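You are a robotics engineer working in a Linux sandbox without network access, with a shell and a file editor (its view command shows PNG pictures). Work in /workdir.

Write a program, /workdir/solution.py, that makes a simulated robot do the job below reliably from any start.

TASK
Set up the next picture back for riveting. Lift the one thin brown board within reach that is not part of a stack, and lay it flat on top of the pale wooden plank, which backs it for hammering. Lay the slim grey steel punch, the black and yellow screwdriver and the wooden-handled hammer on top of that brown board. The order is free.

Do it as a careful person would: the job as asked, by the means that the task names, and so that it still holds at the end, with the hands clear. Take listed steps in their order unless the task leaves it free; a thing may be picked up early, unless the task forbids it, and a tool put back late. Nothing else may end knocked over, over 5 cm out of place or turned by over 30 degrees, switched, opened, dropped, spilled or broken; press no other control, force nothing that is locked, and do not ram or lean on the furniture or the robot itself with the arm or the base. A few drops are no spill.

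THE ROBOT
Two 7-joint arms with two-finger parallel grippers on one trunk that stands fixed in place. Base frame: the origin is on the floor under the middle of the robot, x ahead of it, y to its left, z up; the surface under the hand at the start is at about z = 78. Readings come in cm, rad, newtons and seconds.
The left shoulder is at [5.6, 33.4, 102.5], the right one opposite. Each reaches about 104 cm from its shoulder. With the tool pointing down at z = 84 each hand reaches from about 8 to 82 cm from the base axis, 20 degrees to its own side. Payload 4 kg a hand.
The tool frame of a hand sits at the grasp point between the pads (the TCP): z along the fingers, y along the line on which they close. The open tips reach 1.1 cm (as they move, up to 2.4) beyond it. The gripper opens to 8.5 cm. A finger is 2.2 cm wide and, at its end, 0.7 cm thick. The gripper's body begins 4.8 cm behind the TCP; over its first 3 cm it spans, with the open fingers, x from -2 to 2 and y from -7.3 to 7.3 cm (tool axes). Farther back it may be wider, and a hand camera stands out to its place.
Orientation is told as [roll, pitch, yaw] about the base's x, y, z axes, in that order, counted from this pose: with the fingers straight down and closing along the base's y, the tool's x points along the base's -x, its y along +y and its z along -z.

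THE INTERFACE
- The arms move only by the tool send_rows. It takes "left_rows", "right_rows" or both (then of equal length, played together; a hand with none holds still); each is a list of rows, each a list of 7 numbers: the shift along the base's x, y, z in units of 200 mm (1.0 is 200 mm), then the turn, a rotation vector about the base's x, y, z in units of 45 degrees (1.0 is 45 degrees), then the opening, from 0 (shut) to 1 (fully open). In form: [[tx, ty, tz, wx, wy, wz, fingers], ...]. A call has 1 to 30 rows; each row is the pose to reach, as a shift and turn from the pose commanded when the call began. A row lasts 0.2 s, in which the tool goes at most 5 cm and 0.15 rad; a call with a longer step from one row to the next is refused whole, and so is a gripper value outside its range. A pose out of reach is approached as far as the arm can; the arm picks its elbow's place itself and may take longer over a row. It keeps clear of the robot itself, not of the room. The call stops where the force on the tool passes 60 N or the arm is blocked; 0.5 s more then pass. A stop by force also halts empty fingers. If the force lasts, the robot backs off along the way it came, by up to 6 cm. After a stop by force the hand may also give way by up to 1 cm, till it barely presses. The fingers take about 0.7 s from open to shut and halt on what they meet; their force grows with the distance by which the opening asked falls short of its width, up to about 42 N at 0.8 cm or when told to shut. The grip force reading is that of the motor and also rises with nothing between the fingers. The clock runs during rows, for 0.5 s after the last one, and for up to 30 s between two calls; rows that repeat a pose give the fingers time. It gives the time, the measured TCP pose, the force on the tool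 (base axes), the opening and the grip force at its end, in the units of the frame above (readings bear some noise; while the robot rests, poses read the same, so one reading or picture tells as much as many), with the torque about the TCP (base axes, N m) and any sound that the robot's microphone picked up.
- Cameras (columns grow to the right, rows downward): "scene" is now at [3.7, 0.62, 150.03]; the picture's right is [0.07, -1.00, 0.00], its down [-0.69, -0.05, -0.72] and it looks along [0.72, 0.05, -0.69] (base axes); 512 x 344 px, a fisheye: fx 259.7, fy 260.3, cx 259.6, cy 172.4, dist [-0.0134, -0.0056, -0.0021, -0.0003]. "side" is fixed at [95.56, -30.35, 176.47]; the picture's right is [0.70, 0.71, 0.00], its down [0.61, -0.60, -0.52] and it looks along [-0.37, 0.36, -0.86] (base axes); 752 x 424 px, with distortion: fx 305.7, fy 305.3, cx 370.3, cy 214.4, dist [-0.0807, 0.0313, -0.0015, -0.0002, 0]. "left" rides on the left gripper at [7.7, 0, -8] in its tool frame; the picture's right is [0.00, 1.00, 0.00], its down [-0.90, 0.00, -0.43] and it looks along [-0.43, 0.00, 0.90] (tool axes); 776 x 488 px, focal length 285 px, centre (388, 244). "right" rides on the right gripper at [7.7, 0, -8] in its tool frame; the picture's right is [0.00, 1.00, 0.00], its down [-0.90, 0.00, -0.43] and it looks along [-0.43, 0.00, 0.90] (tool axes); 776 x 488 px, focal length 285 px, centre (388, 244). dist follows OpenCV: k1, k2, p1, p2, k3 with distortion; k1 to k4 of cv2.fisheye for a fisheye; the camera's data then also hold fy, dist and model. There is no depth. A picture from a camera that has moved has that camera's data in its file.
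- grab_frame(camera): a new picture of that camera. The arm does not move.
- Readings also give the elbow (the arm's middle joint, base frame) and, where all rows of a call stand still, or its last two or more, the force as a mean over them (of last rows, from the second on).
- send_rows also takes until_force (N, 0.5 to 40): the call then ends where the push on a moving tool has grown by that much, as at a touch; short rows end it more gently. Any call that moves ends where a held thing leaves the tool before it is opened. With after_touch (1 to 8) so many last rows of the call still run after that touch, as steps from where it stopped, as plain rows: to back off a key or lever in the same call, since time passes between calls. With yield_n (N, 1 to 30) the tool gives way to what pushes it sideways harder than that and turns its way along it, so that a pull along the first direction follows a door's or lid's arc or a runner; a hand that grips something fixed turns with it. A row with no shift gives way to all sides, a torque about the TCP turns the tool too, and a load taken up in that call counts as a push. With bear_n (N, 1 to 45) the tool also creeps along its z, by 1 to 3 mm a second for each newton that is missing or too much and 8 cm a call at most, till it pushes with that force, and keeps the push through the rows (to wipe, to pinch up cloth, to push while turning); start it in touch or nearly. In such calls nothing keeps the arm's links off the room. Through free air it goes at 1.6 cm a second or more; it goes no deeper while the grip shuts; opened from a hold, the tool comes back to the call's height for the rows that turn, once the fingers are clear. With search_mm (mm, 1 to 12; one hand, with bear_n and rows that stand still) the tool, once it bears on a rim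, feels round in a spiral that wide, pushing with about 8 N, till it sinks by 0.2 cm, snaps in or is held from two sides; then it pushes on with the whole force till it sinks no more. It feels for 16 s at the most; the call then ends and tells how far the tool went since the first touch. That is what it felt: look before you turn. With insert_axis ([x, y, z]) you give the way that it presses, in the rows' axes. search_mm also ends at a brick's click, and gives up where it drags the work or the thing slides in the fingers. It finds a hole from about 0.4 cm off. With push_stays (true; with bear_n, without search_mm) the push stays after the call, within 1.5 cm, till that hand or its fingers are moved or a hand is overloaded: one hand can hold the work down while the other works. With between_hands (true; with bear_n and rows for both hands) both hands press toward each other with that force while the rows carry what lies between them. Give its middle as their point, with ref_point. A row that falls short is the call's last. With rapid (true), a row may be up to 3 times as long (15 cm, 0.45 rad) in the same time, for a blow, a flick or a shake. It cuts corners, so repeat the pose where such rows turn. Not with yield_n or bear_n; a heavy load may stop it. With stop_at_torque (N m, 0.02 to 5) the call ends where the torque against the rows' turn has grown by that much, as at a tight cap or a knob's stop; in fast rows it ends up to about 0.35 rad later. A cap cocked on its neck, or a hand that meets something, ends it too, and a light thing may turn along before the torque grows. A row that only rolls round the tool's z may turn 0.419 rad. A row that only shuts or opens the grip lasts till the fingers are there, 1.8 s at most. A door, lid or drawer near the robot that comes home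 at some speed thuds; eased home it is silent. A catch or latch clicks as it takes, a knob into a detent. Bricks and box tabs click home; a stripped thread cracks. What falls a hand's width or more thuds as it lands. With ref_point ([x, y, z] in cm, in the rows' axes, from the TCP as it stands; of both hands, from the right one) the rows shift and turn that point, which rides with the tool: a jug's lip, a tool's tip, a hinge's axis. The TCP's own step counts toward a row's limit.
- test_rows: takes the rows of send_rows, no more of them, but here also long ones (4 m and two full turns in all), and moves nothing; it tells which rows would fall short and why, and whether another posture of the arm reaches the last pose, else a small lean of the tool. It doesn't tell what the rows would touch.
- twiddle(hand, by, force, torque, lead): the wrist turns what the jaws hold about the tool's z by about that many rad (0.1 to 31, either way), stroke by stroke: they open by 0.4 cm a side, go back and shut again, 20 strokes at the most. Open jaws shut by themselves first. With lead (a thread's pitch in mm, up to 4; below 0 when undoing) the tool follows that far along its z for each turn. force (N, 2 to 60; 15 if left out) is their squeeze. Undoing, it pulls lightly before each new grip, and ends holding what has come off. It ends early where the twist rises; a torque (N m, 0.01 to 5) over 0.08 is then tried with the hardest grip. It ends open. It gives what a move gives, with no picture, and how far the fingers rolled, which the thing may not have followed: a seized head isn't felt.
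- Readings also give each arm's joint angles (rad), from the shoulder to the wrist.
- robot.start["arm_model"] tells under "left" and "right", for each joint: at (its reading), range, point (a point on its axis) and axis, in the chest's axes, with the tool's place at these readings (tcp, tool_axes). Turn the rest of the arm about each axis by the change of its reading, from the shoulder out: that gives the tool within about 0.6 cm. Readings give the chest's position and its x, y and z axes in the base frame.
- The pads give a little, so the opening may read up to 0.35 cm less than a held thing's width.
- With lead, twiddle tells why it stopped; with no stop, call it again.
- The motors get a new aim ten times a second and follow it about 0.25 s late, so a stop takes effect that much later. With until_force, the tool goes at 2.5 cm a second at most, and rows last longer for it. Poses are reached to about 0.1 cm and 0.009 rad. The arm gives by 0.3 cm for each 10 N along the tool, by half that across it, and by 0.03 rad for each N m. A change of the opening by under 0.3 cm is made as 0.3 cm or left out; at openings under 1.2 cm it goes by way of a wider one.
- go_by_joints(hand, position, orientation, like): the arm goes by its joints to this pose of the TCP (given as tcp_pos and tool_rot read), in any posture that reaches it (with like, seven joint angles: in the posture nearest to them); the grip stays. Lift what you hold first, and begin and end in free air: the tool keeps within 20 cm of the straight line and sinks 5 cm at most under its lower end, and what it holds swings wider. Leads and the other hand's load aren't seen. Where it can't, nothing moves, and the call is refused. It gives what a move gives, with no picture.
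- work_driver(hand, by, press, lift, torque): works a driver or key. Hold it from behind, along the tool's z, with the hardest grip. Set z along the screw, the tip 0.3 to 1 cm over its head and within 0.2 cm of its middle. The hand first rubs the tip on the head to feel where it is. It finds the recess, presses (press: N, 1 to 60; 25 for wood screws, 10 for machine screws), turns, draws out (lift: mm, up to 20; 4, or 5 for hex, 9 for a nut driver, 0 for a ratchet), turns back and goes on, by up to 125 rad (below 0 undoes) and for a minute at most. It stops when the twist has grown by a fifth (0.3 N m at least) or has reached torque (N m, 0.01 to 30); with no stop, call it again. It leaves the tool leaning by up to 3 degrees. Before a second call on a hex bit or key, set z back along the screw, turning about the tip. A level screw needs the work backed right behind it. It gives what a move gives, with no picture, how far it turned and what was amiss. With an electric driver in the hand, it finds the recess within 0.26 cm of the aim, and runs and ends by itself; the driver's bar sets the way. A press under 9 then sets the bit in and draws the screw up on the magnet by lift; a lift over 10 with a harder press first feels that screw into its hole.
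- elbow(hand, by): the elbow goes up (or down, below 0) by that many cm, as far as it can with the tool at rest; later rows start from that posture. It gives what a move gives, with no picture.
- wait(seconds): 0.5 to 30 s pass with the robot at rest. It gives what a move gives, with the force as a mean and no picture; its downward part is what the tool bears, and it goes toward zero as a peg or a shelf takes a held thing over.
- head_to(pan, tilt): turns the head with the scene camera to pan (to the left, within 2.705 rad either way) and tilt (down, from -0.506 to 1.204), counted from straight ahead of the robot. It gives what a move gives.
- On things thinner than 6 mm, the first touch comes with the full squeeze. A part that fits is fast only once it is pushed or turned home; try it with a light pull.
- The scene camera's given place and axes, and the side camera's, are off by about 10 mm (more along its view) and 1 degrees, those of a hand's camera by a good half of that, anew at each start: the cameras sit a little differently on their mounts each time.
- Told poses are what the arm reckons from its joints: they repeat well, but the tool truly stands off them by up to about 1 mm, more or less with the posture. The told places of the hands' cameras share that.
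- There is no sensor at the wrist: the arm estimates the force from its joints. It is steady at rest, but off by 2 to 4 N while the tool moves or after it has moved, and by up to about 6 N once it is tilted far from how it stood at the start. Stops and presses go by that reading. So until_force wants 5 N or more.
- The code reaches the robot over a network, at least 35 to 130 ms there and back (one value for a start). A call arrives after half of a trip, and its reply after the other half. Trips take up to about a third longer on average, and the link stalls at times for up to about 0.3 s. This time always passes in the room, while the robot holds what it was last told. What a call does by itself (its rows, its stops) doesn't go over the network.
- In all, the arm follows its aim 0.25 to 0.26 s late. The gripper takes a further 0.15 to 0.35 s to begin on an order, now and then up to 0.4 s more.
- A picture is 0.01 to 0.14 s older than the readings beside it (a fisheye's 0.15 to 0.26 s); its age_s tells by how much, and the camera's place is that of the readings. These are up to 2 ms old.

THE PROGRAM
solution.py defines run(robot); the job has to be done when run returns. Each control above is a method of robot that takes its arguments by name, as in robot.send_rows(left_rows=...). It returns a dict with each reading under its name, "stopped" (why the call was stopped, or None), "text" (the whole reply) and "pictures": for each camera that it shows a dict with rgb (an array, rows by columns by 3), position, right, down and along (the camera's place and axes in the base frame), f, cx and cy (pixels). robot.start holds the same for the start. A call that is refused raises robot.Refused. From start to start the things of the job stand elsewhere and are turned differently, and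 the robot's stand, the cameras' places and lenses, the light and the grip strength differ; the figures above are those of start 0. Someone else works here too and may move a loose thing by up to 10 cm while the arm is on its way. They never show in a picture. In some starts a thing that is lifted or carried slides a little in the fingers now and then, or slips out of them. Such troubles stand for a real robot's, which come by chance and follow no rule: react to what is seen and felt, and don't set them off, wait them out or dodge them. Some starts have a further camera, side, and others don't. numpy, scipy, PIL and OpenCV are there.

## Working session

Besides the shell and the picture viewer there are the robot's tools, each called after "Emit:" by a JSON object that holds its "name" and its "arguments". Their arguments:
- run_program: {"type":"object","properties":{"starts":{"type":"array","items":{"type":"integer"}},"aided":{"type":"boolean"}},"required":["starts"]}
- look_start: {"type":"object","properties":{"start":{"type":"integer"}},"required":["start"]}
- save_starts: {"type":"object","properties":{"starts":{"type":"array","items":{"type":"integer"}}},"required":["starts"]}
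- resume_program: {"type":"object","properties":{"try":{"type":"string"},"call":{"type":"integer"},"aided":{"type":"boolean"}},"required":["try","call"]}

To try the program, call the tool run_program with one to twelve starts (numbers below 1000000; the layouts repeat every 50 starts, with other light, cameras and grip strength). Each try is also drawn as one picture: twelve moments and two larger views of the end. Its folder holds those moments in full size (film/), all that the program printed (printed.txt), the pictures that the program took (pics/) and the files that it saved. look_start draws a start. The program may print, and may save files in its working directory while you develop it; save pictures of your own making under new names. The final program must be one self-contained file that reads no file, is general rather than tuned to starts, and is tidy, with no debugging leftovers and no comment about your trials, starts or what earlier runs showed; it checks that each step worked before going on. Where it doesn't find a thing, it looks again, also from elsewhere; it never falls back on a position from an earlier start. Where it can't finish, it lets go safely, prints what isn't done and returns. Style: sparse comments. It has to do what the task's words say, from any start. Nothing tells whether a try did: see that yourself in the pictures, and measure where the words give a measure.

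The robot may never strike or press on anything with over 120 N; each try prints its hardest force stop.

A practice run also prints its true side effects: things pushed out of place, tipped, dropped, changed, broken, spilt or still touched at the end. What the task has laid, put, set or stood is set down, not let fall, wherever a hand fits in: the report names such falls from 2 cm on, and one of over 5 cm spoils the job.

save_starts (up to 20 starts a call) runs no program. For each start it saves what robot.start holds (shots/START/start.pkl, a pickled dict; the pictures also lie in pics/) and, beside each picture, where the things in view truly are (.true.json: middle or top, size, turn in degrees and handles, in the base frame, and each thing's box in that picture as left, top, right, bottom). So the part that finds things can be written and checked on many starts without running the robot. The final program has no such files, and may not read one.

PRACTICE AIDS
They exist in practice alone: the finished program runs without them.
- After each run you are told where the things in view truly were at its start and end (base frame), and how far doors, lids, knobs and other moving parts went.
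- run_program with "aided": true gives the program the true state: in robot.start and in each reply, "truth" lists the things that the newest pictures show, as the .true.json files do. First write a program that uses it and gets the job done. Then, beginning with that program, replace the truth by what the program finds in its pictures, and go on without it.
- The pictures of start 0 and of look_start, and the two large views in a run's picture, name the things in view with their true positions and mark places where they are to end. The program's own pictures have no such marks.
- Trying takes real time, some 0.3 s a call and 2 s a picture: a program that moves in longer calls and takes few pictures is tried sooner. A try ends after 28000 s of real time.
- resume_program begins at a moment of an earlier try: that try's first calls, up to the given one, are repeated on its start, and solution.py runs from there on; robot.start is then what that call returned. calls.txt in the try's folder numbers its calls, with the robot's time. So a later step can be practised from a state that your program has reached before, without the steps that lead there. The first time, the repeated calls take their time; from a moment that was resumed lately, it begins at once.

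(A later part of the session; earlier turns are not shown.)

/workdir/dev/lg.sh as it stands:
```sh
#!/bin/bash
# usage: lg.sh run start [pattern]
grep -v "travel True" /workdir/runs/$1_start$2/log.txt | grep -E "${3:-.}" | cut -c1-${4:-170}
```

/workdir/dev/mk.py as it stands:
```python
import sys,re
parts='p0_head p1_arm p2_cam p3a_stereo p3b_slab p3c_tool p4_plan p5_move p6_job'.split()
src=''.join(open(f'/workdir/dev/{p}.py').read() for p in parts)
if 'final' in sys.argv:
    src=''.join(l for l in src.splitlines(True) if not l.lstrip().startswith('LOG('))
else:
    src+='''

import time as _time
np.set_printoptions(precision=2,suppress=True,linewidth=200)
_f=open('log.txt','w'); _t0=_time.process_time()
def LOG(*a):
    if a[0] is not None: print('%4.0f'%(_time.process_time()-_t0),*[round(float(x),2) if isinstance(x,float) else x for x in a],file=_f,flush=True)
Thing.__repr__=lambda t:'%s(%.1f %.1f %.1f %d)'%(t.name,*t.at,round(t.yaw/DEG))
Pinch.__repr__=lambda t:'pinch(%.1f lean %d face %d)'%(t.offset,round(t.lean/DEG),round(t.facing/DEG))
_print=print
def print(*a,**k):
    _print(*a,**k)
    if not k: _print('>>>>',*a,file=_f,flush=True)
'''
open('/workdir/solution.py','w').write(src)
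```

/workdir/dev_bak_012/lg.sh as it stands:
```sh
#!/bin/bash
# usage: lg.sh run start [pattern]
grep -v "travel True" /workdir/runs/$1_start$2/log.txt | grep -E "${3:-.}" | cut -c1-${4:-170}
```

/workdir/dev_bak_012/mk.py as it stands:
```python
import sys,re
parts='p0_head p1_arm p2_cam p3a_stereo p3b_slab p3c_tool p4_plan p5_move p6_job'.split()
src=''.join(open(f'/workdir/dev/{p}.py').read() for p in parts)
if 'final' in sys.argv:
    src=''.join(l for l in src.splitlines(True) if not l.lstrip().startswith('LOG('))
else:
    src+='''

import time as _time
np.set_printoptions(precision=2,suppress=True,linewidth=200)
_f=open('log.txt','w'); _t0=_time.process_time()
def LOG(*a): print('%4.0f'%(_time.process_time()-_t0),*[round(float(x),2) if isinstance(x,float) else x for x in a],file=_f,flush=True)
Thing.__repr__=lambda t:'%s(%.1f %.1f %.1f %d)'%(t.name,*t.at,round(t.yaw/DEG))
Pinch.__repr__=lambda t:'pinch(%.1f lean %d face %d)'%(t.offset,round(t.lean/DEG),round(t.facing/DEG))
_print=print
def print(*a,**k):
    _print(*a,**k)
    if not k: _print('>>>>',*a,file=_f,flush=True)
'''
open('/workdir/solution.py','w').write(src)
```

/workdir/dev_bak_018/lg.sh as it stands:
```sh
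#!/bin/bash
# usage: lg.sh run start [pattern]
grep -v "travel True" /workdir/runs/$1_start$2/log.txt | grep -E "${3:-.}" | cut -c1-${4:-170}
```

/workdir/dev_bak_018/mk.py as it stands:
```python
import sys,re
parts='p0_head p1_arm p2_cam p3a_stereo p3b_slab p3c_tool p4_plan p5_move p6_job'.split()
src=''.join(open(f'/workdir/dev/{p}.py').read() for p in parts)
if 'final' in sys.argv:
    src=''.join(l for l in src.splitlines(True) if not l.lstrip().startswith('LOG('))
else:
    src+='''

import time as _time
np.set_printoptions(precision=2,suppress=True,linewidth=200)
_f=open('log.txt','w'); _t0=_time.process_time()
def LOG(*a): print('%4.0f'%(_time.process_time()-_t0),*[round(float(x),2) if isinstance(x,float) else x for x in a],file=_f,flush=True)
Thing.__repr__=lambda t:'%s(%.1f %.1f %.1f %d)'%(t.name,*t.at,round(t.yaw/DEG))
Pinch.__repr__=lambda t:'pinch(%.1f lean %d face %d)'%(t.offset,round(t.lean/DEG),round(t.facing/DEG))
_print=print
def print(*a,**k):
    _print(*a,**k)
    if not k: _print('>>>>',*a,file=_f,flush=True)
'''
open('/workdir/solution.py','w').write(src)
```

Emit:
{"name": "run_program", "arguments": {"starts": [73,74,75,76,77,78,79,80,81,82,83,84]}}

```text
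start 73: the program ran to its end; ended at 310 s after 185 calls; force stops 0; side effects: none; picture: runs/021_start73/film.png
truly, at the start (base frame, cm): work board middle [72.0, 23.0, 87.4], turned -90.0 degrees; scrap plank middle [44.1, 22.5, 78.6], turned -2.0 degrees; nail punch middle [59.6, -42.9, 78.5], turned 15.0 degrees; screwdriver middle [95.9, -13.3, 78.9], turned -48.0 degrees; hammer middle [64.8, -14.4, 79.2], turned -46.0 degrees; hand cleaner tub middle [72.0, 23.0, 82.5], turned -90.0 degrees; picture hanger middle [71.3, 0.7, 78.1], turned -150.0 degrees; ink pad middle [64.0, 59.0, 78.8], turned -90.0 degrees; tile shard middle [79.1, 50.3, 77.5], turned -90.0 degrees
truly, at the end (base frame, cm): work board middle [44.2, 22.5, 79.3], turned -93.0 degrees; scrap plank middle [44.1, 22.5, 78.6], turned -2.0 degrees; nail punch middle [45.9, 22.5, 80.0], turned 87.0 degrees; screwdriver middle [50.5, 21.8, 80.3], turned 85.0 degrees; hammer middle [39.3, 23.0, 80.7], turned 87.0 degrees; hand cleaner tub middle [72.0, 23.0, 82.5], turned -90.0 degrees; paint brush middle [39.0, 80.0, 78.8], turned -82.0 degrees
truly, parts that move: picture hanger ring turns from 0 (shut) to 100 (open) degrees: -2.9 at the start, -2.9 to 29.5 on the way, -2.9 at the end; picture hanger ring turns from 0 (shut) to 100 (open) degrees: 26.7 at the start, 26.7 to 26.7 on the way, 26.7 at the end; picture hanger ring turns from 0 (shut) to 100 (open) degrees: -6.9 at the start, -6.9 to -6.9 on the way, -6.9 at the end; picture hanger ring turns from 0 (shut) to 100 (open) degrees: 29.5 at the start, 29.5 to 29.5 on the way, 29.5 at the end; picture hanger ring turns from 0 (shut) to 100 (open) degrees: 5.9 at the start, 5.9 to 5.9 on the way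, 5.9 at the end; picture hanger ring turns from 0 (shut) to 100 (open) degrees: -2.9 at the start, -2.9 to -2.9 on the way, -2.9 at the end; picture hanger ring turns from 0 (shut) to 100 (open) degrees: 26.6 at the start, 26.6 to 26.6 on the way, 26.6 at the end; picture hanger ring turns from 0 (shut) to 100 (open) degrees: 18.8 at the start, 18.8 to 18.8 on the way, 18.8 at the end
The board and the three tools are in place.

start 74: the program ran to its end; ended at 372 s after 226 calls; force stops 0; side effects: none; picture: runs/021_start74/film.png
truly, at the start (base frame, cm): work board middle [67.0, 23.0, 87.4], turned -90.0 degrees; scrap plank middle [35.0, 37.6, 78.6], turned -65.0 degrees; nail punch middle [46.1, -18.9, 78.5], turned -97.0 degrees; screwdriver middle [86.3, -21.2, 78.9], turned 141.0 degrees; hammer middle [76.3, -0.1, 79.2], turned -88.0 degrees; picture hanger ring middle [67.1, -0.7, 78.1], turned to -2.9 degrees (shut 0.0, open 100.0); picture hanger middle [66.3, 0.7, 78.1], turned -150.0 degrees; ink pad middle [59.0, 59.0, 78.8], turned -90.0 degrees
truly, at the end (base frame, cm): work board middle [36.2, 38.3, 79.3], turned -65.0 degrees; scrap plank middle [35.0, 37.6, 78.6], turned -65.0 degrees; nail punch middle [40.3, 33.6, 80.0], turned 115.0 degrees; screwdriver middle [44.0, 35.1, 80.3], turned -66.0 degrees; hammer middle [31.9, 36.3, 80.7], turned -65.0 degrees; lid middle [67.0, 23.0, 86.8], turned -90.0 degrees; hand cleaner tub middle [67.0, 23.0, 82.5], turned -90.0 degrees; paint brush middle [34.0, 80.0, 78.8], turned -82.0 degrees; ink pad middle [59.0, 59.0, 78.8], turned -90.0 degrees
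truly, parts that move: picture hanger ring turns from 0 (shut) to 100 (open) degrees: -2.9 at the start, -2.9 to -2.9 on the way, -2.9 at the end; picture hanger ring turns from 0 (shut) to 100 (open) degrees: 26.7 at the start, 26.6 to 26.7 on the way, 26.6 at the end; picture hanger ring turns from 0 (shut) to 100 (open) degrees: -6.9 at the start, -6.9 to -6.6 on the way, -6.6 at the end; picture hanger ring turns from 0 (shut) to 100 (open) degrees: 29.5 at the start, 29.5 to 29.6 on the way, 29.6 at the end; picture hanger ring turns from 0 (shut) to 100 (open) degrees: 5.9 at the start, 5.9 to 5.9 on the way, 5.9 at the end; picture hanger ring turns from 0 (shut) to 100 (open) degrees: 18.8 at the start, 18.8 to 18.8 on the way, 18.8 at the end; picture hanger ring turns from 0 (shut) to 100 (open) degrees: 26.6 at the start, 26.6 to 26.6 on the way, 26.6 at the end; picture hanger ring turns from 0 (shut) to 100 (open) degrees: -13.7 at the start, -13.7 to -13.7 on the way, -13.7 at the end
Trying again: the screwdriver did not come along.
The board and the three tools are in place.

start 75: the program ran to its end; ended at 388 s after 254 calls; force stops 0; side effects: none; picture: runs/021_start75/film.png
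truly, at the start (base frame, cm): work board middle [72.0, 23.0, 87.4], turned -90.0 degrees; scrap plank middle [41.9, 22.6, 78.6], turned -94.0 degrees; nail punch middle [42.1, -23.2, 78.5], turned 49.0 degrees; screwdriver middle [102.6, -2.4, 78.9], turned 35.0 degrees; hammer middle [50.2, -0.9, 79.2], turned 171.0 degrees; hand cleaner tub middle [72.0, 23.0, 82.5], turned -90.0 degrees; picture hanger middle [71.3, 0.7, 78.1], turned -150.0 degrees
truly, at the end (base frame, cm): work board middle [42.1, 22.7, 79.3], turned -95.0 degrees; scrap plank middle [41.9, 22.6, 78.6], turned -94.0 degrees; nail punch middle [43.9, 22.6, 80.0], turned 85.0 degrees; screwdriver middle [48.2, 22.1, 80.3], turned 87.0 degrees; hammer middle [37.0, 22.9, 80.7], turned 86.0 degrees; paint brush middle [39.0, 80.0, 78.8], turned -82.0 degrees; hand cleaner tub middle [72.0, 23.0, 82.5], turned -90.0 degrees
truly, parts that move: picture hanger ring turns from 0 (shut) to 100 (open) degrees: -2.9 at the start, -2.9 to -2.9 on the way, -2.9 at the end; picture hanger ring turns from 0 (shut) to 100 (open) degrees: 26.7 at the start, 26.7 to 26.7 on the way, 26.7 at the end; picture hanger ring turns from 0 (shut) to 100 (open) degrees: -6.9 at the start, -6.9 to -6.9 on the way, -6.9 at the end; picture hanger ring turns from 0 (shut) to 100 (open) degrees: 5.9 at the start, 5.9 to 5.9 on the way, 5.9 at the end; picture hanger ring turns from 0 (shut) to 100 (open) degrees: 29.5 at the start, 29.5 to 29.5 on the way, 29.5 at the end; picture hanger ring turns from 0 (shut) to 100 (open) degrees: -2.9 at the start, -2.9 to -2.9 on the way, -2.9 at the end; picture hanger ring turns from 0 (shut) to 100 (open) degrees: 26.6 at the start, 26.6 to 26.6 on the way, 26.6 at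 the end; picture hanger ring turns from 0 (shut) to 100 (open) degrees: 10.4 at the start, 10.4 to 10.4 on the way, 10.4 at the end
Trying again: the hand was stopped on its way.
Trying again: the hammer did not come along.
The board and the three tools are in place.

start 76: the program ran to its end; ended at 314 s after 187 calls; force stops 0; side effects: none; picture: runs/021_start76/film.png
truly, at the start (base frame, cm): work board middle [77.0, 23.0, 87.4], turned -90.0 degrees; scrap plank middle [47.4, 10.5, 78.6], turned -80.0 degrees; nail punch middle [41.8, -23.6, 78.5], turned -32.0 degrees; screwdriver middle [104.9, 0.0, 78.9], turned 0.0 degrees; hammer middle [68.1, -23.9, 79.2], turned -134.0 degrees; hand cleaner tub middle [77.0, 23.0, 82.5], turned -90.0 degrees
truly, at the end (base frame, cm): work board middle [47.1, 10.7, 79.3], turned -80.0 degrees; scrap plank middle [47.4, 10.5, 78.6], turned -80.0 degrees; nail punch middle [48.7, 10.8, 80.0], turned 101.0 degrees; screwdriver middle [52.8, 11.7, 80.4], turned 101.0 degrees; hammer middle [42.3, 9.5, 80.7], turned 100.0 degrees; lid middle [77.0, 23.0, 86.8], turned -90.0 degrees; paint brush middle [44.0, 80.0, 78.8], turned -82.0 degrees; hand cleaner tub middle [77.0, 23.0, 82.5], turned -90.0 degrees
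truly, parts that move: picture hanger ring turns from 0 (shut) to 100 (open) degrees: -2.9 at the start, -2.9 to -2.9 on the way, -2.9 at the end; picture hanger ring turns from 0 (shut) to 100 (open) degrees: -2.9 at the start, -2.9 to -2.9 on the way, -2.9 at the end; picture hanger ring turns from 0 (shut) to 100 (open) degrees: 26.7 at the start, 26.7 to 26.7 on the way, 26.7 at the end; picture hanger ring turns from 0 (shut) to 100 (open) degrees: 5.9 at the start, 5.9 to 5.9 on the way, 5.9 at the end; picture hanger ring turns from 0 (shut) to 100 (open) degrees: 29.5 at the start, 29.5 to 29.5 on the way, 29.5 at the end; picture hanger ring turns from 0 (shut) to 100 (open) degrees: 10.4 at the start, 10.4 to 10.4 on the way, 10.4 at the end
The board and the three tools are in place.

start 77: the program ran to its end; ended at 287 s after 182 calls; force stops 0; side effects: none; picture: runs/021_start77/film.png
truly, at the start (base frame, cm): work board middle [67.0, 23.0, 87.4], turned -90.0 degrees; scrap plank middle [40.0, 15.9, 78.6], turned -95.0 degrees; nail punch middle [36.9, -18.1, 78.5], turned -85.0 degrees; screwdriver middle [67.1, -6.5, 78.9], turned -11.0 degrees; hammer middle [58.5, -36.3, 79.2], turned -103.0 degrees; picture hanger ring middle [67.1, -0.7, 78.1], turned to -2.9 degrees (shut 0.0, open 100.0); picture hanger middle [66.3, 0.7, 78.1], turned -150.0 degrees; paint brush middle [34.0, 80.0, 78.8], turned -82.0 degrees; ink pad middle [59.0, 59.0, 78.8], turned -90.0 degrees; glue bottle middle [34.0, 96.0, 86.7], turned -80.0 degrees; rubber stamp middle [55.0, 85.0, 81.9], turned -90.0 degrees
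truly, at the end (base frame, cm): work board middle [39.8, 15.9, 79.3], turned -88.0 degrees; scrap plank middle [40.0, 15.9, 78.6], turned -95.0 degrees; nail punch middle [41.6, 16.0, 80.0], turned 92.0 degrees; screwdriver middle [45.7, 16.1, 80.4], turned 93.0 degrees; hammer middle [34.9, 15.6, 80.7], turned 92.0 degrees; paint brush middle [34.0, 80.0, 78.8], turned -82.0 degrees; hand cleaner tub middle [67.0, 23.0, 82.5], turned -90.0 degrees; picture hanger middle [66.3, 0.7, 78.1], turned -150.0 degrees
truly, parts that move: picture hanger ring turns from 0 (shut) to 100 (open) degrees: -2.9 at the start, -2.9 to -2.9 on the way, -2.9 at the end; picture hanger ring turns from 0 (shut) to 100 (open) degrees: 26.7 at the start, 26.7 to 26.7 on the way, 26.7 at the end; picture hanger ring turns from 0 (shut) to 100 (open) degrees: -6.9 at the start, -6.9 to -6.9 on the way, -6.9 at the end; picture hanger ring turns from 0 (shut) to 100 (open) degrees: 29.5 at the start, 29.5 to 29.5 on the way, 29.5 at the end; picture hanger ring turns from 0 (shut) to 100 (open) degrees: 5.9 at the start, 5.9 to 5.9 on the way, 5.9 at the end; picture hanger ring turns from 0 (shut) to 100 (open) degrees: -2.9 at the start, -2.9 to -2.9 on the way, -2.9 at the end
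The board and the three tools are in place.

start 78: the program ran to its end; ended at 285 s after 183 calls; force stops 0; side effects: none; picture: runs/021_start78/film.png
truly, at the start (base frame, cm): work board middle [72.0, 23.0, 87.4], turned -90.0 degrees; scrap plank middle [43.0, 31.5, 78.6], turned 175.0 degrees; nail punch middle [39.8, 0.0, 78.5], turned 160.0 degrees; screwdriver middle [61.9, -34.4, 78.9], turned -47.0 degrees; hammer middle [62.9, -12.4, 79.2], turned -160.0 degrees; hand cleaner tub middle [72.0, 23.0, 82.5], turned -90.0 degrees; picture hanger middle [71.3, 0.7, 78.1], turned -150.0 degrees; ink pad middle [64.0, 59.0, 78.8], turned -90.0 degrees
truly, at the end (base frame, cm): work board middle [42.8, 31.7, 79.3], turned -82.0 degrees; scrap plank middle [43.0, 31.5, 78.6], turned 175.0 degrees; nail punch middle [44.5, 31.9, 80.0], turned 98.0 degrees; screwdriver middle [48.5, 32.7, 80.4], turned 99.0 degrees; hammer middle [38.3, 30.9, 80.7], turned -82.0 degrees; paint brush middle [39.0, 80.0, 78.8], turned -82.0 degrees; lid middle [72.0, 23.0, 86.8], turned -90.0 degrees; hand cleaner tub middle [72.0, 23.0, 82.5], turned -90.0 degrees
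truly, parts that move: picture hanger ring turns from 0 (shut) to 100 (open) degrees: -2.9 at the start, -2.9 to -2.9 on the way, -2.9 at the end; picture hanger ring turns from 0 (shut) to 100 (open) degrees: 26.7 at the start, 26.7 to 26.7 on the way, 26.7 at the end; picture hanger ring turns from 0 (shut) to 100 (open) degrees: -6.9 at the start, -6.9 to -6.9 on the way, -6.9 at the end; picture hanger ring turns from 0 (shut) to 100 (open) degrees: 29.5 at the start, 29.5 to 29.5 on the way, 29.5 at the end; picture hanger ring turns from 0 (shut) to 100 (open) degrees: 5.9 at the start, 5.9 to 5.9 on the way, 5.9 at the end; picture hanger ring turns from 0 (shut) to 100 (open) degrees: -2.9 at the start, -2.9 to -2.9 on the way, -2.9 at the end; picture hanger ring turns from 0 (shut) to 100 (open) degrees: 26.6 at the start, 26.6 to 26.6 on the way, 26.6 at the end
The board and the three tools are in place.

start 79: the program ran to its end; ended at 371 s after 212 calls; force stops 0; side effects: none; picture: runs/021_start79/film.png
truly, at the start (base frame, cm): work board middle [67.0, 23.0, 87.4], turned -90.0 degrees; scrap plank middle [38.1, 21.5, 78.6], turned -90.0 degrees; nail punch middle [44.4, -19.8, 78.5], turned -112.0 degrees; screwdriver middle [80.8, -14.5, 78.9], turned -70.0 degrees; hammer middle [63.4, -22.8, 79.2], turned -99.0 degrees; hand cleaner tub middle [67.0, 23.0, 82.5], turned -90.0 degrees; ink pad middle [59.0, 59.0, 78.8], turned -90.0 degrees; picture hanger middle [66.3, 0.7, 78.1], turned -150.0 degrees
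truly, at the end (base frame, cm): work board middle [38.0, 21.5, 79.3], turned -90.0 degrees; scrap plank middle [38.1, 21.5, 78.6], turned -90.0 degrees; nail punch middle [39.8, 21.9, 80.0], turned 90.0 degrees; screwdriver middle [44.2, 21.4, 80.3], turned 90.0 degrees; hammer middle [33.1, 21.4, 80.7], turned 90.0 degrees; paint brush middle [34.0, 80.0, 78.8], turned -82.0 degrees
truly, parts that move: picture hanger ring turns from 0 (shut) to 100 (open) degrees: -2.9 at the start, -2.9 to 26.7 on the way, -2.9 at the end; picture hanger ring turns from 0 (shut) to 100 (open) degrees: 26.7 at the start, 26.7 to 26.7 on the way, 26.7 at the end; picture hanger ring turns from 0 (shut) to 100 (open) degrees: -2.9 at the start, -2.9 to -2.9 on the way, -2.9 at the end; picture hanger ring turns from 0 (shut) to 100 (open) degrees: -6.9 at the start, -6.9 to -6.9 on the way, -6.9 at the end; picture hanger ring turns from 0 (shut) to 100 (open) degrees: 29.5 at the start, 29.5 to 29.5 on the way, 29.5 at the end; picture hanger ring turns from 0 (shut) to 100 (open) degrees: 5.9 at the start, 5.9 to 5.9 on the way, 5.9 at the end
The board and the three tools are in place.

start 80: the program ran to its end; ended at 289 s after 183 calls; force stops 0; side effects: none; picture: runs/021_start80/film.png
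truly, at the start (base frame, cm): work board middle [77.0, 18.0, 87.4], turned -90.0 degrees; scrap plank middle [51.6, 27.6, 78.6], turned -32.0 degrees; nail punch middle [64.6, -23.3, 78.5], turned 13.0 degrees; screwdriver middle [96.6, -0.1, 78.9], turned 29.0 degrees; hammer middle [65.3, -4.2, 79.2], turned 98.0 degrees; hand cleaner tub middle [77.0, 18.0, 82.5], turned -90.0 degrees
truly, at the end (base frame, cm): work board middle [51.0, 25.9, 79.3], turned -106.0 degrees; scrap plank middle [51.6, 27.6, 78.6], turned -32.0 degrees; nail punch middle [52.7, 25.0, 80.0], turned 74.0 degrees; screwdriver middle [57.3, 26.0, 80.4], turned 75.0 degrees; hammer middle [47.5, 31.0, 80.7], turned 73.0 degrees; lid middle [77.0, 18.0, 86.8], turned -90.0 degrees; paint brush middle [44.0, 75.0, 78.8], turned -82.0 degrees; hand cleaner tub middle [77.0, 18.0, 82.5], turned -90.0 degrees
truly, parts that move: picture hanger ring turns from 0 (shut) to 100 (open) degrees: -2.9 at the start, -2.9 to -2.9 on the way, -2.9 at the end; picture hanger ring turns from 0 (shut) to 100 (open) degrees: 26.7 at the start, 26.7 to 26.7 on the way, 26.7 at the end; picture hanger ring turns from 0 (shut) to 100 (open) degrees: 5.9 at the start, 5.9 to 5.9 on the way, 5.9 at the end; picture hanger ring turns from 0 (shut) to 100 (open) degrees: 29.5 at the start, 29.5 to 29.5 on the way, 29.5 at the end; picture hanger ring turns from 0 (shut) to 100 (open) degrees: -2.9 at the start, -2.9 to -2.9 on the way, -2.9 at the end
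The board and the three tools are in place.

start 81: the program ran to its end; ended at 288 s after 181 calls; force stops 0; side effects: none; picture: runs/021_start81/film.png
truly, at the start (base frame, cm): work board middle [77.0, 18.0, 87.4], turned -90.0 degrees; scrap plank middle [48.8, 29.8, 78.6], turned 21.0 degrees; nail punch middle [48.6, -32.7, 78.5], turned -24.0 degrees; screwdriver middle [87.6, -17.5, 78.9], turned 113.0 degrees; hammer middle [67.3, -26.9, 79.2], turned -172.0 degrees
truly, at the end (base frame, cm): work board middle [48.9, 29.8, 79.3], turned -70.0 degrees; scrap plank middle [48.8, 29.8, 78.6], turned 21.0 degrees; nail punch middle [52.5, 24.9, 80.0], turned -70.0 degrees; screwdriver middle [56.4, 26.5, 80.4], turned -70.0 degrees; hammer middle [45.1, 26.3, 80.7], turned -70.0 degrees; lid middle [77.0, 18.0, 86.8], turned -90.0 degrees; hand cleaner tub middle [77.0, 18.0, 82.5], turned -90.0 degrees; paint brush middle [44.0, 75.0, 78.8], turned -82.0 degrees; ink pad middle [69.0, 54.0, 78.8], turned -90.0 degrees
truly, parts that move: picture hanger ring turns from 0 (shut) to 100 (open) degrees: -2.9 at the start, -2.9 to 29.5 on the way, -2.9 at the end; picture hanger ring turns from 0 (shut) to 100 (open) degrees: -2.9 at the start, -2.9 to -2.9 on the way, -2.9 at the end; picture hanger ring turns from 0 (shut) to 100 (open) degrees: 26.7 at the start, 26.7 to 26.7 on the way, 26.7 at the end; picture hanger ring turns from 0 (shut) to 100 (open) degrees: 5.9 at the start, 5.9 to 5.9 on the way, 5.9 at the end; picture hanger ring turns from 0 (shut) to 100 (open) degrees: 29.5 at the start, 29.5 to 29.5 on the way, 29.5 at the end; picture hanger ring turns from 0 (shut) to 100 (open) degrees: 10.4 at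 the start, 10.4 to 10.4 on the way, 10.4 at the end
The board and the three tools are in place.

start 82: the program ran to its end; ended at 285 s after 183 calls; force stops 0; side effects: none; picture: runs/021_start82/film.png
truly, at the start (base frame, cm): work board middle [72.0, 23.0, 87.4], turned -90.0 degrees; scrap plank middle [39.5, 24.3, 78.6], turned -180.0 degrees; nail punch middle [34.6, -23.9, 78.5], turned 178.0 degrees; screwdriver middle [63.2, -31.1, 78.9], turned 166.0 degrees; hammer middle [83.2, 2.7, 79.2], turned 78.0 degrees; picture hanger middle [71.3, 0.7, 78.1], turned -150.0 degrees; hand cleaner tub middle [72.0, 23.0, 82.5], turned -90.0 degrees
truly, at the end (base frame, cm): work board middle [39.5, 24.3, 79.3], turned -88.0 degrees; scrap plank middle [39.5, 24.3, 78.6], turned -180.0 degrees; nail punch middle [41.2, 24.4, 80.0], turned 92.0 degrees; screwdriver middle [45.3, 24.7, 80.4], turned 92.0 degrees; hammer middle [34.5, 24.0, 80.7], turned 91.0 degrees; paint brush middle [39.0, 80.0, 78.8], turned -82.0 degrees; hand cleaner tub middle [72.0, 23.0, 82.5], turned -90.0 degrees
truly, parts that move: picture hanger ring turns from 0 (shut) to 100 (open) degrees: -2.9 at the start, -2.9 to -2.9 on the way, -2.9 at the end; picture hanger ring turns from 0 (shut) to 100 (open) degrees: 26.7 at the start, 26.6 to 26.7 on the way, 26.6 at the end; picture hanger ring turns from 0 (shut) to 100 (open) degrees: -6.9 at the start, -6.9 to -6.9 on the way, -6.9 at the end; picture hanger ring turns from 0 (shut) to 100 (open) degrees: 29.5 at the start, 29.5 to 29.6 on the way, 29.6 at the end; picture hanger ring turns from 0 (shut) to 100 (open) degrees: 5.9 at the start, 5.9 to 5.9 on the way, 5.9 at the end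; picture hanger ring turns from 0 (shut) to 100 (open) degrees: -2.9 at the start, -2.9 to -2.9 on the way, -2.9 at the end; picture hanger ring turns from 0 (shut) to 100 (open) degrees: 26.6 at the start, 26.6 to 26.6 on the way, 26.6 at the end
The board and the three tools are in place.

start 83: the program ran to its end; ended at 306 s after 198 calls; force stops 0; side effects: none; picture: runs/021_start83/film.png
truly, at the start (base frame, cm): work board middle [72.0, 23.0, 87.4], turned -90.0 degrees; scrap plank middle [39.8, 6.6, 78.6], turned -66.0 degrees; nail punch middle [60.6, -17.4, 78.5], turned 70.0 degrees; screwdriver middle [74.3, -19.9, 78.9], turned 51.0 degrees; hammer middle [86.3, -1.2, 79.2], turned 18.0 degrees; picture hanger middle [71.3, 0.7, 78.1], turned -150.0 degrees
truly, at the end (base frame, cm): work board middle [39.7, 6.6, 79.3], turned -66.0 degrees; scrap plank middle [39.8, 6.6, 78.6], turned -66.0 degrees; nail punch middle [41.3, 7.5, 80.0], turned 114.0 degrees; screwdriver middle [45.0, 9.2, 80.3], turned 114.0 degrees; hammer middle [35.3, 4.7, 80.7], turned 113.0 degrees; paint brush middle [39.0, 80.0, 78.8], turned -82.0 degrees
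truly, parts that move: picture hanger ring turns from 0 (shut) to 100 (open) degrees: -2.9 at the start, -2.9 to 26.7 on the way, -2.9 at the end; picture hanger ring turns from 0 (shut) to 100 (open) degrees: 26.7 at the start, 26.7 to 26.7 on the way, 26.7 at the end; picture hanger ring turns from 0 (shut) to 100 (open) degrees: 29.5 at the start, 29.5 to 29.5 on the way, 29.5 at the end; picture hanger ring turns from 0 (shut) to 100 (open) degrees: 5.9 at the start, 5.9 to 5.9 on the way, 5.9 at the end; picture hanger ring turns from 0 (shut) to 100 (open) degrees: -2.9 at the start, -2.9 to -2.9 on the way, -2.9 at the end; picture hanger ring turns from 0 (shut) to 100 (open) degrees: 26.6 at the start, 26.6 to 26.6 on the way, 26.6 at the end; picture hanger ring turns from 0 (shut) to 100 (open) degrees: 10.4 at the start, 10.4 to 10.4 on the way, 10.4 at the end
Trying again: the screwdriver is no longer between the fingers.
The board and the three tools are in place.

start 84: the program ran to its end; ended at 319 s after 185 calls; force stops 0; side effects: none; picture: runs/021_start84/film.png
truly, at the start (base frame, cm): work board middle [72.0, 23.0, 87.4], turned -90.0 degrees; scrap plank middle [44.1, 25.3, 78.6], turned -93.0 degrees; nail punch middle [32.6, -24.5, 78.5], turned 103.0 degrees; screwdriver middle [98.3, -12.8, 78.9], turned -54.0 degrees; hammer middle [82.6, -7.8, 79.2], turned -71.0 degrees; hand cleaner tub middle [72.0, 23.0, 82.5], turned -90.0 degrees; picture hanger middle [71.3, 0.7, 78.1], turned -150.0 degrees
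truly, at the end (base frame, cm): work board middle [44.0, 25.3, 79.3], turned -93.0 degrees; scrap plank middle [44.1, 25.3, 78.6], turned -93.0 degrees; nail punch middle [46.0, 25.2, 80.0], turned -93.0 degrees; screwdriver middle [50.1, 24.9, 80.4], turned 87.0 degrees; hammer middle [39.5, 25.5, 80.7], turned -92.0 degrees; hand cleaner tub middle [72.0, 23.0, 82.5], turned -90.0 degrees; paint brush middle [39.0, 80.0, 78.8], turned -82.0 degrees
truly, parts that move: picture hanger ring turns from 0 (shut) to 100 (open) degrees: -2.9 at the start, -2.9 to 29.5 on the way, -2.9 at the end; picture hanger ring turns from 0 (shut) to 100 (open) degrees: 26.7 at the start, 26.7 to 26.7 on the way, 26.7 at the end; picture hanger ring turns from 0 (shut) to 100 (open) degrees: 29.5 at the start, 29.5 to 29.5 on the way, 29.5 at the end; picture hanger ring turns from 0 (shut) to 100 (open) degrees: 5.9 at the start, 5.9 to 5.9 on the way, 5.9 at the end; picture hanger ring turns from 0 (shut) to 100 (open) degrees: -2.9 at the start, -2.9 to -2.9 on the way, -2.9 at the end; picture hanger ring turns from 0 (shut) to 100 (open) degrees: 26.6 at the start, 26.6 to 26.6 on the way, 26.6 at the end; picture hanger ring turns from 0 (shut) to 100 (open) degrees: 10.4 at the start, 10.4 to 10.4 on the way, 10.4 at the end; picture hanger ring turns from 0 (shut) to 100 (open) degrees: -7.6 at the start, -7.6 to -7.6 on the way, -7.6 at the end
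The board and the three tools are in place.
```

```bash
cd /workdir/dev && ./sm.sh 021; ./lg.sh 021 75 . 150 | tail -42
```

```text
73: h.78/.45 s.79/.6 p.79/.28 cost1.36/1.36 s.81/.56 low.63 h.84/.43 low.59 p.79/.15 low.68 h.66/.46 s.77/.55 p.76/.37
74: h.5/.42 s.78/.44 p.74/.33 h.29/.29 cost0.76/0.76 off2 h.75/.37 s.84/.49 low.62 <er did not come along.> z87.04 s.83/.51 s.84/.49 low.65 h.84/.4 low.49 DOWN0.34 p.76/.2 low.53 h.73/.38 s.84/.41 p.81/.27
75: h.76/.46 s.78/.62 p.75/.45 cost0.66/7.98 h.82/.47 low.48 TR(F 4.7) <as stopped on its way.> z86.36 h.81/.46 h.83/.42 low.54 <er did not come along.> z87.05 h.82/.39 h.84/.39 low.68 s.84/.63 low.66 DOWN0.17 h.81/.34 low.51 p.78/.2 low.66 h.67/.44 s.77/.51 p.75/.4
76: h.84/.49 s.83/.55 p.81/.36 cost0.16/1.41 s.84/.56 low.67 h.86/.35 low.56 DOWN0.25 p.81/.3 low.67 h.67/.5 s.77/.53 p.75/.38
77: h.84/.44 s.71/.5 p.8/.41 cost1.0/1.62 s.82/.53 low.65 h.86/.39 low.59 p.83/.24 low.68 h.68/.46 s.77/.52 p.75/.4
78: h.84/.44 s.81/.56 p.81/.47 cost2.09/3.82 s.81/.55 low.69 DOWN0.16 h.85 low.51 DOWN0.21 p.82/.39 low.72 h.65/.41 s.76/.55 p.73/.33
79: h.85/.44 s.8/.49 p.73/.48 cost0.7/5.04 h.86/.41 low.6 s.84/.41 low.73 h.81/.13 low.57 p.79/.38 low.69 h.67/.45 s.77/.49 p.73/.4
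80: h.78/.46 s.72/.55 p.76/.33 cost2.36/3.69 off2 HELD [ 0.78 -0.26 -0.23] -2.48 0.98 1.38 s.83/.59 low.69 h.8/.37 low.6 p.79/.32 low.68 h.65/.41 s.79/.63 p.71/.53
81: h.84/.46 s.75/.52 p.8/.39 cost1.16/1.16 s.81/.48 low.65 h.85/.4 low.47 p.82/.12 low.64 h.62/.38 s.73/.43 p.75/.18
82: h.65/.43 s.79/.56 p.76/.5 cost1.51/1.51 s.81/.57 low.67 h.82/.42 low.45 p.81/.44 low.71 h.65/.49 s.77/.49 p.73/.38
83: h.7/.45 s.77/.54 p.74/.45 cost0.36/0.36 s.81/.49 low.18 <r between the fingers.> z84.94 s.85/.5 s.84/.47 low.72 h.77/.43 low.66 p.8/.39 low.72 h.66/.41 s.75/.49 p.73/.47
84: h.74/.44 s.81/.58 p.81/.46 cost0.33/0.33 s.84/.57 low.71 DOWN0.22 h.85/.46 low.49 DOWN0.64 p.82/.29 low.71 DOWN0.22 h.68/.43 s.78/.47 p.76/.19
  65 slab plank 1.0155725 plank(41.7 22.6 78.0 86) 0.82
  65 holds board 0.32 [ 1.6  1.7 -1.5] [-0.29 -0.14  0.09]
  65 holds board 0.32 [ 0.8  1.4 -0.6] [-0.14  0.2   0.07]
  65 laid [0.12 0.19 0.07] -0.74 1.0 0.09
  67 sightings screwdriver [(0.84, [102.4, -2.2, 78.0], 34), (0.63, [92.9, -10.7, 78.0], 228), (0.63, [92.8, -10.4, 78.0], 226)]
  67 plan screwdriver(102.4 -2.2 78.0 34) (pinch(-5.0 lean 58 face 0), 0, 5.5, screwdriver(48.0 22.2 79.5 86))
  67 low 0.66 0.24
  67 touch [97.5  -5.61 79.94] [1.2 2.1 5.6] None
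  67 rise 0.15
  67 holds screwdriver 1.73 [0.9 1.3 2.5] [ 0.21  0.09 -0.2 ]
  67 holds screwdriver 1.73 [0.6 2.3 1.5] [-0.12  0.09 -0.21]
  67 holds screwdriver 1.73 [1.3 1.3 0.8] [ 0.06  0.25 -0.16]
  68 touch [47.53 16.24 82.05] [-0.6  0.6  2.6] None
  68 down 0.17 None
  68 holds screwdriver 1.67 [-0.6  0.6  2.6] [ 0.32  0.01 -0.16]
  70 sightings hammer [(0.81, [49.0, -15.7, 78.0], 99), (0.34, [31.8, -18.8, 78.0], 327), (0.33, [48.1, -0.8, 79.5], 340)]
  71 plan hammer(49.0 -15.7 78.0 99) (pinch(-6.5 lean 0 face 0), 0, 4.6, hammer(37.2 23.1 79.5 86))
  71 low 0.51 0.0
  71 touch [ 50.05 -22.11  80.16] [-1.7  0.6  1.4] stopped in row 13 (right hand): the force on the tool changed by as much as was asked; the commande
  71 rise 0.13
  71 holds hammer 2.07 [-1.7 -0.8 -0.8] [ 0.33  0.09 -0.17]
  71 holds hammer 2.07 [-1.5  1.2 -3.2] [ 0.06 -0.1  -0.21]
  71 holds hammer 2.07 [-1.2  1.2 -2.3] [-0.18  0.06 -0.09]
  71 touch [36.66 16.69 82.18] [-2.4  1.   1.4] None
  71 down 0.12 None
  71 holds hammer 2.03 [-2.4  1.   1.4] [-0.06 -0.26 -0.14]
  74 sightings punch [(0.78, [42.2, -23.3, 78.0], 50), (0.2, [27.1, -15.4, 78.0], 122), (0.15, [27.4, -16.7, 78.0], 306)]
  74 plan punch(42.2 -23.3 78.0 50) (pinch(-0.8 lean 0 face 0), 0, 4.7, punch(43.8 22.6 79.5 86))
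  74 low 0.66 0.4
  74 touch [ 41.6  -24.01  80.13] [-2.8  1.1  0. ] stopped in row 12 (right hand): the force on the tool changed by as much as was asked; the commande
  74 rise 0.11
  74 holds punch 0.91 [-1.2 -0.1 -0.4] [ 0.11 -0.06 -0.11]
  74 holds punch 0.91 [-1.   0.  -0.5] [ 0.2   0.02 -0.06]
  74 holds punch 0.91 [-0.8 -0.3 -1. ] [ 0.28  0.08 -0.11]
  74 touch [43.79 21.86 82.06] [-0.4 -0.1 -0.1] None
  74 down -0.0 None
  74 holds punch 0.91 [-0.4 -0.1 -0.1] [ 0.08  0.24 -0.02]
  75 laid [ 0.01 -0.01  0.08] 0.01 1.0 0.02
  77 sightings hammer [(0.67, [37.2, 23.1, 79.5], 86), (0.44, [39.3, 11.6, 79.5], 231), (0.39, [28.9, 17.5, 78.0], 46)]
  79 sightings screwdriver [(0.77, [48.1, 22.4, 79.5], 88), (0.51, [46.7, 10.2, 79.5], 260), (0.51, [46.5, 10.2, 79.5], 258)]
  83 sightings punch [(0.75, [43.8, 22.7, 79.5], 86), (0.4, [36.1, 30.9, 79.5], 256), (0.39, [36.1, 31.7, 79.5], 72)]
>>>> The board and the three tools are in place.
```

```bash
cd /workdir/dev && ./lg.sh 021 74 . 150 | tail -36
```

```text
  56 low 0.65 0.3
  56 touch [ 88.98 -23.75  80.14] [-2.3  1.2  4.6] None
  56 rise 0.15
  56 holds screwdriver 1.72 [ 0.6  0.7 -2. ] [-0.38 -0.34 -0.42]
  56 holds screwdriver 1.72 [ 1.6 -0.3 -2.7] [-0.17 -0.25 -0.35]
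  56 holds screwdriver 1.72 [ 1.1  0.  -3.2] [-0.4  -0.42 -0.27]
  56 touch [42.35 38.87 82.16] [ 0.6  2.  -3.3] None
  56 down 0.0 None
  56 holds screwdriver 1.68 [ 0.6  2.  -3.3] [0.05 0.03 0.3 ]
  58 sightings hammer [(0.84, [76.0, -0.3, 78.0], 273), (0.4, [75.7, -11.6, 78.0], 78), (0.25, [71.5, 11.5, 78.0], 124)]
  58 plan hammer(76.0 -0.3 78.0 273) (pinch(-6.5 lean 35 face 180), -12, 8.54, hammer(31.8 36.0 79.5 295))
  59 low 0.49 0.57
  59 touch [75.54  5.25 79.46] [-0.5  1.3 -1.3] stopped in row 13 (right hand): the force on the tool changed by as much as was asked; the commanded p
  59 rise 0.08
  59 holds hammer 2.08 [ 1.8  1.6 -1.6] [ 0.11 -0.02  0.24]
  59 holds hammer 2.08 [ 0.1  2.5 -4.7] [-0.23 -0.18  0.1 ]
  59 holds hammer 2.08 [ 0.2  0.7 -7.1] [ 0.25 -0.01  0.02]
  59 touch [29.35 41.19 82.54] [ 1.5  1.8 -0.7] None
  59 down 0.34 None
  59 holds hammer 2.04 [ 1.5  1.8 -0.7] [0.14 0.36 0.34]
  62 sightings punch [(0.76, [46.0, -18.7, 78.0], 264), (0.2, [49.4, -5.2, 78.0], 98), (0.08, [53.7, -23.2, 78.0], 182)]
  62 plan punch(46.0 -18.7 78.0 264) (pinch(-0.8 lean -24 face 180), 0, 4.7, punch(40.3 33.4 79.5 115))
  62 low 0.53 0.76
  62 touch [ 46.08 -17.53  80.42] [0.1 1.  1.3] stopped in row 12 (right hand): the force on the tool changed by as much as was asked; the commanded p
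  62 rise 0.14
  62 holds punch 0.92 [ 1.6  1.  -2.7] [-0.52  0.15 -0.19]
  62 holds punch 0.92 [ 1.2 -0.2 -1.8] [-0.16 -0.02 -0.25]
  62 holds punch 0.92 [ 1.8  1.5 -2.3] [-0.45  0.01 -0.31]
  62 touch [40.76 32.27 82.3 ] [-0.6  2.8 -3.2] None
  62 down -0.03 None
  62 holds punch 0.92 [-0.6  2.8 -3.2] [-0.36 -0.22  0.11]
  63 laid [0.   0.01 0.05] -0.02 0.95 0.09
  65 sightings hammer [(0.73, [31.8, 36.2, 79.5], 294), (0.38, [39.6, 30.9, 79.5], 212), (0.29, [48.3, 36.7, 78.0], 138)]
  67 sightings screwdriver [(0.84, [43.8, 34.8, 79.5], 294), (0.41, [41.1, 39.3, 79.5], 113), (0.39, [41.1, 39.3, 79.5], 114)]
  71 sightings punch [(0.81, [40.2, 33.2, 79.5], 116), (0.27, [34.9, 26.4, 79.5], 322), (0.17, [21.1, 31.3, 78.0], 153)]
>>>> The board and the three tools are in place.
```

```bash
cd /workdir/dev && grep -n "" /workdir/runs/021_start75/log.txt | sed -n 10,50p | cut -c1-260; echo; grep -v "travel True" /workdir/runs/021_start74/log.txt | sed -n 12,30p | cut -c1-200
```

```text
10:   8 mount [-0.18  0.23 -0.8  -0.41  1.01  0.1 ]
11:  10 slab board 1.7373177 board(72.0 23.2 87.3 90) 1.0
12:  10 slab plank 1.8282334 plank(41.9 22.7 78.0 86) 1.0
13:  18 sightings hammer [(0.76, [50.1, -0.6, 78.0], 171), (0.46, [81.6, -55.6, 78.0], 231), (0.44, [81.3, -55.3, 78.0], 228)]
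14:  26 sightings screwdriver [(0.78, [102.7, -2.1, 78.0], 34), (0.62, [92.4, -9.5, 78.0], 216), (0.57, [92.5, -10.2, 78.0], 222)]
15:  39 sightings punch [(0.75, [42.2, -23.1, 78.0], 46), (0.45, [26.3, -0.9, 78.0], 225), (0.32, [85.6, 22.9, 78.0], 87)]
16:  40 board costs 0.66 7.98
17:  42 travel True 12.4 5.0 [ 42.77   1.09 100.78] [0. 0. 0.] [-0.01 -0.   -0.01  0.01  0.01 -0.01 -0.  ] None
18:  43 sightings hammer [(0.82, [50.1, -0.6, 78.0], 170), (0.47, [39.2, 1.0, 78.0], 354), (0.41, [39.3, 0.3, 78.0], -2)]
19:  49 plan hammer(50.1 -0.6 78.0 170) (pinch(-6.5 lean 12 face 180), 0, 5.8, hammer(54.1 -16.6 78.0 80))
20:  49 travel True 11.8 5.0 [56.14 -1.68 92.61] [0. 0. 0.] [ 0.07  0.    0.13  0.   -0.1  -0.    0.07] None
21:  49 low 0.48 0.99
22:  49 touch [56.08 -1.63 80.09] [-1.9  0.   1.5] stopped in row 13 (right hand): the force on the tool changed by as much as was asked; the commanded pose now lies on the row's line, as far along as the tool got
23:  49 rise 0.1
24:  49 holds hammer 2.07 [-1.5  1.7  0.2] [-0.09 -0.1  -0.17]
25:  49 holds hammer 2.07 [-0.8  0.  -2. ] [ 0.36 -0.03 -0.1 ]
26:  49 holds hammer 2.07 [-0.2  1.4 -3.7] [ 0.04 -0.04 -0.13]
27:  49 travel False 4.7 -3.7 [ 53.   -22.59  85.61] [ 2.88 12.48  0.75] [ 0.35  0.03  0.29 -0.08 -0.25 -0.1   0.98] stopped in row 6 (right hand): the held thing left the tool; the commanded pose is now the measured one
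28:>>>> Trying again: the hand was stopped on its way.
29:  49 at [ 55.88 -10.11  86.36] 0.0 stopped in row 6 (right hand): the held thing left the tool; the commanded pose is now the measured one
30:  49 travel True 12.4 5.0 [ 53.66  -2.94 100.24] [0. 0. 0.] [ 0.18  0.01  0.35  0.01 -0.21 -0.02  0.15] None
31:  52 sightings hammer [(0.81, [49.9, -3.6, 78.0], 142), (0.46, [74.0, 5.6, 78.0], 178), (0.11, [67.6, -13.8, 78.0], -2)]
32:  52 travel True 12.4 5.0 [ 47.65   3.63 100.78] [0. 0. 0.] [ 0.01 -0.01  0.03  0.01 -0.01 -0.01  0.01] None
33:  53 sightings hammer [(0.83, [49.9, -3.6, 78.0], 142), (0.42, [38.8, 6.7, 78.0], 162), (0.41, [49.1, 9.4, 78.0], 236)]
34:  57 plan hammer(49.9 -3.6 78.0 142) (pinch(-6.5 lean 0 face 180), 0, 5.8, hammer(49.9 -19.6 78.0 97))
35:  57 travel True 11.4 5.0 [55.03 -7.56 92.43] [0. 0. 0.] [-0.05  0.   -0.09  0.    0.06 -0.   -0.04] None
36:  57 low 0.54 0.29
37:  57 touch [55.08 -7.51 79.9 ] [-0.7  0.9  2. ] stopped in row 12 (right hand): the force on the tool changed by as much as was asked; the commanded pose now lies on the row's line, as far along as the tool got
38:  57 rise 0.09
39:  57 holds hammer 2.07 [-1.8 -0.4  0.9] [ 0.15 -0.11 -0.32]
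40:  57 holds hammer 2.07 [-1.6 -0.5 -2.8] [-0.08 -0.03 -0.29]
41:>>>> Trying again: the hammer did not come along.
42:  57 at [55.   -7.55 87.05] 0.0 stopped in row 3 (right hand): the held thing left the tool; the commanded pose is now the measured one
43:  57 travel True 12.4 5.0 [ 51.    -1.2  100.24] [0. 0. 0.] [-0.01  0.   -0.01 -0.    0.01  0.   -0.01] None
44:  59 sightings hammer [(0.82, [48.6, -3.5, 78.0], 144), (0.39, [49.6, 8.5, 78.0], 238), (0.37, [49.5, 8.7, 78.0], 237)]
45:  59 travel True 12.4 5.0 [ 44.62   2.83 100.78] [0. 0. 0.] [-0.02 -0.   -0.03  0.    0.01 -0.   -0.  ] None
46:  61 sightings hammer [(0.84, [48.9, -3.7, 78.0], 144), (0.39, [49.5, 8.1, 78.0], 238), (0.39, [39.7, 6.5, 78.0], 8)]
47:  64 plan hammer(48.9 -3.7 78.0 144) (pinch(-6.5 lean -12 face 180), 0, 7.0, hammer(48.9 -15.7 78.0 99))
48:  64 travel True 11.4 5.0 [54.44 -7.75 92.61] [0. 0. 0.] [-0.05  0.01 -0.09 -0.    0.06 -0.   -0.04] None
49:  64 low 0.68 0.32
50:  64 touch [54.43 -7.71 79.77] [-1.7  0.2  0.4] stopped in row 13 (right hand): the force on the tool changed by as much as was asked; the commanded pose now lies on the row's line, as far along as the tool got

  43 holds board 0.33 [ 0.2  0.2 -6.3] [ 0.1  -0.25 -0.24]
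  43 holds board 0.33 [ 1.8  1.4 -5.2] [-0.11 -0.29  0.15]
  43 held [ 0.14  0.1  -0.44] -0.33 0.99 0.75
  43 slab plank 0.9705432 plank(35.3 36.5 78.0 115) 0.57
  43 holds board 0.33 [ 0.8  0.1 -5.6] [-0.21 -0.15 -0.13]
  43 holds board 0.29 [ 2.2  0.7 -2.9] [-0.13 -0.11  0.24]
  43 laid [-0.2   0.04  0.06] -0.14 0.94 0.07
  47 sightings hammer [(0.75, [75.7, -0.6, 78.0], 273), (0.37, [81.2, 21.3, 78.0], 309), (0.26, [78.6, -9.1, 78.0], 140)]
  49 sightings screwdriver [(0.84, [86.1, -21.3, 78.0], 141), (0.49, [82.3, -5.0, 78.0], 333), (0.48, [82.1, -7.3, 78.0], 326)]
  49 plan screwdriver(86.1 -21.3 78.0 141) (pinch(-5.0 lean 52 face 180), 0, 5.5, screwdriver(42.4 38.8 79.5 295))
  50 low 0.62 0.32
  50 touch [ 89.16 -23.74  80.07] [ 0.1 -0.8  0.2] stopped in row 13 (right hand): the force on the tool changed by as much as was asked; the commanded pose now lies on the row's line, as far along as
  50 rise 0.11
  50 holds screwdriver 1.72 [ 0.6 -0.5 -2.6] [-0.39 -0.43 -0.27]
  50 holds screwdriver 1.72 [ 1.4  1.4 -3.7] [-0.51 -0.38 -0.55]
>>>> Trying again: the screwdriver did not come along.
  50 at [ 88.03 -23.87  87.04] 0.0 stopped in row 4 (right hand): the held thing left the tool; the commanded pose is now the measured one
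  53 sightings screwdriver [(0.83, [85.6, -21.3, 78.0], 144), (0.51, [82.4, -3.9, 78.0], 28), (0.48, [82.8, -4.2, 78.0], 24)]
  55 sightings screwdriver [(0.84, [85.6, -21.3, 78.0], 144), (0.49, [81.9, -7.3, 78.0], 36), (0.49, [82.0, -7.3, 78.0], 326)]
```

```bash
cd /workdir/dev && python mk.py final && python lint.py && grep -c LOG ../solution.py; grep -nE "open\(|pickle|truth|import os|imwrite|\.save" ../solution.py; cp ../solution.py /workdir/dev/final_candidate.py; md5sum ../solution.py
```

```text
1513 lines; long: []
unused attrs set()
blank-line faults []
0
e6f65c044d42b8c3ade4ed0ace3e1988  ../solution.py
```

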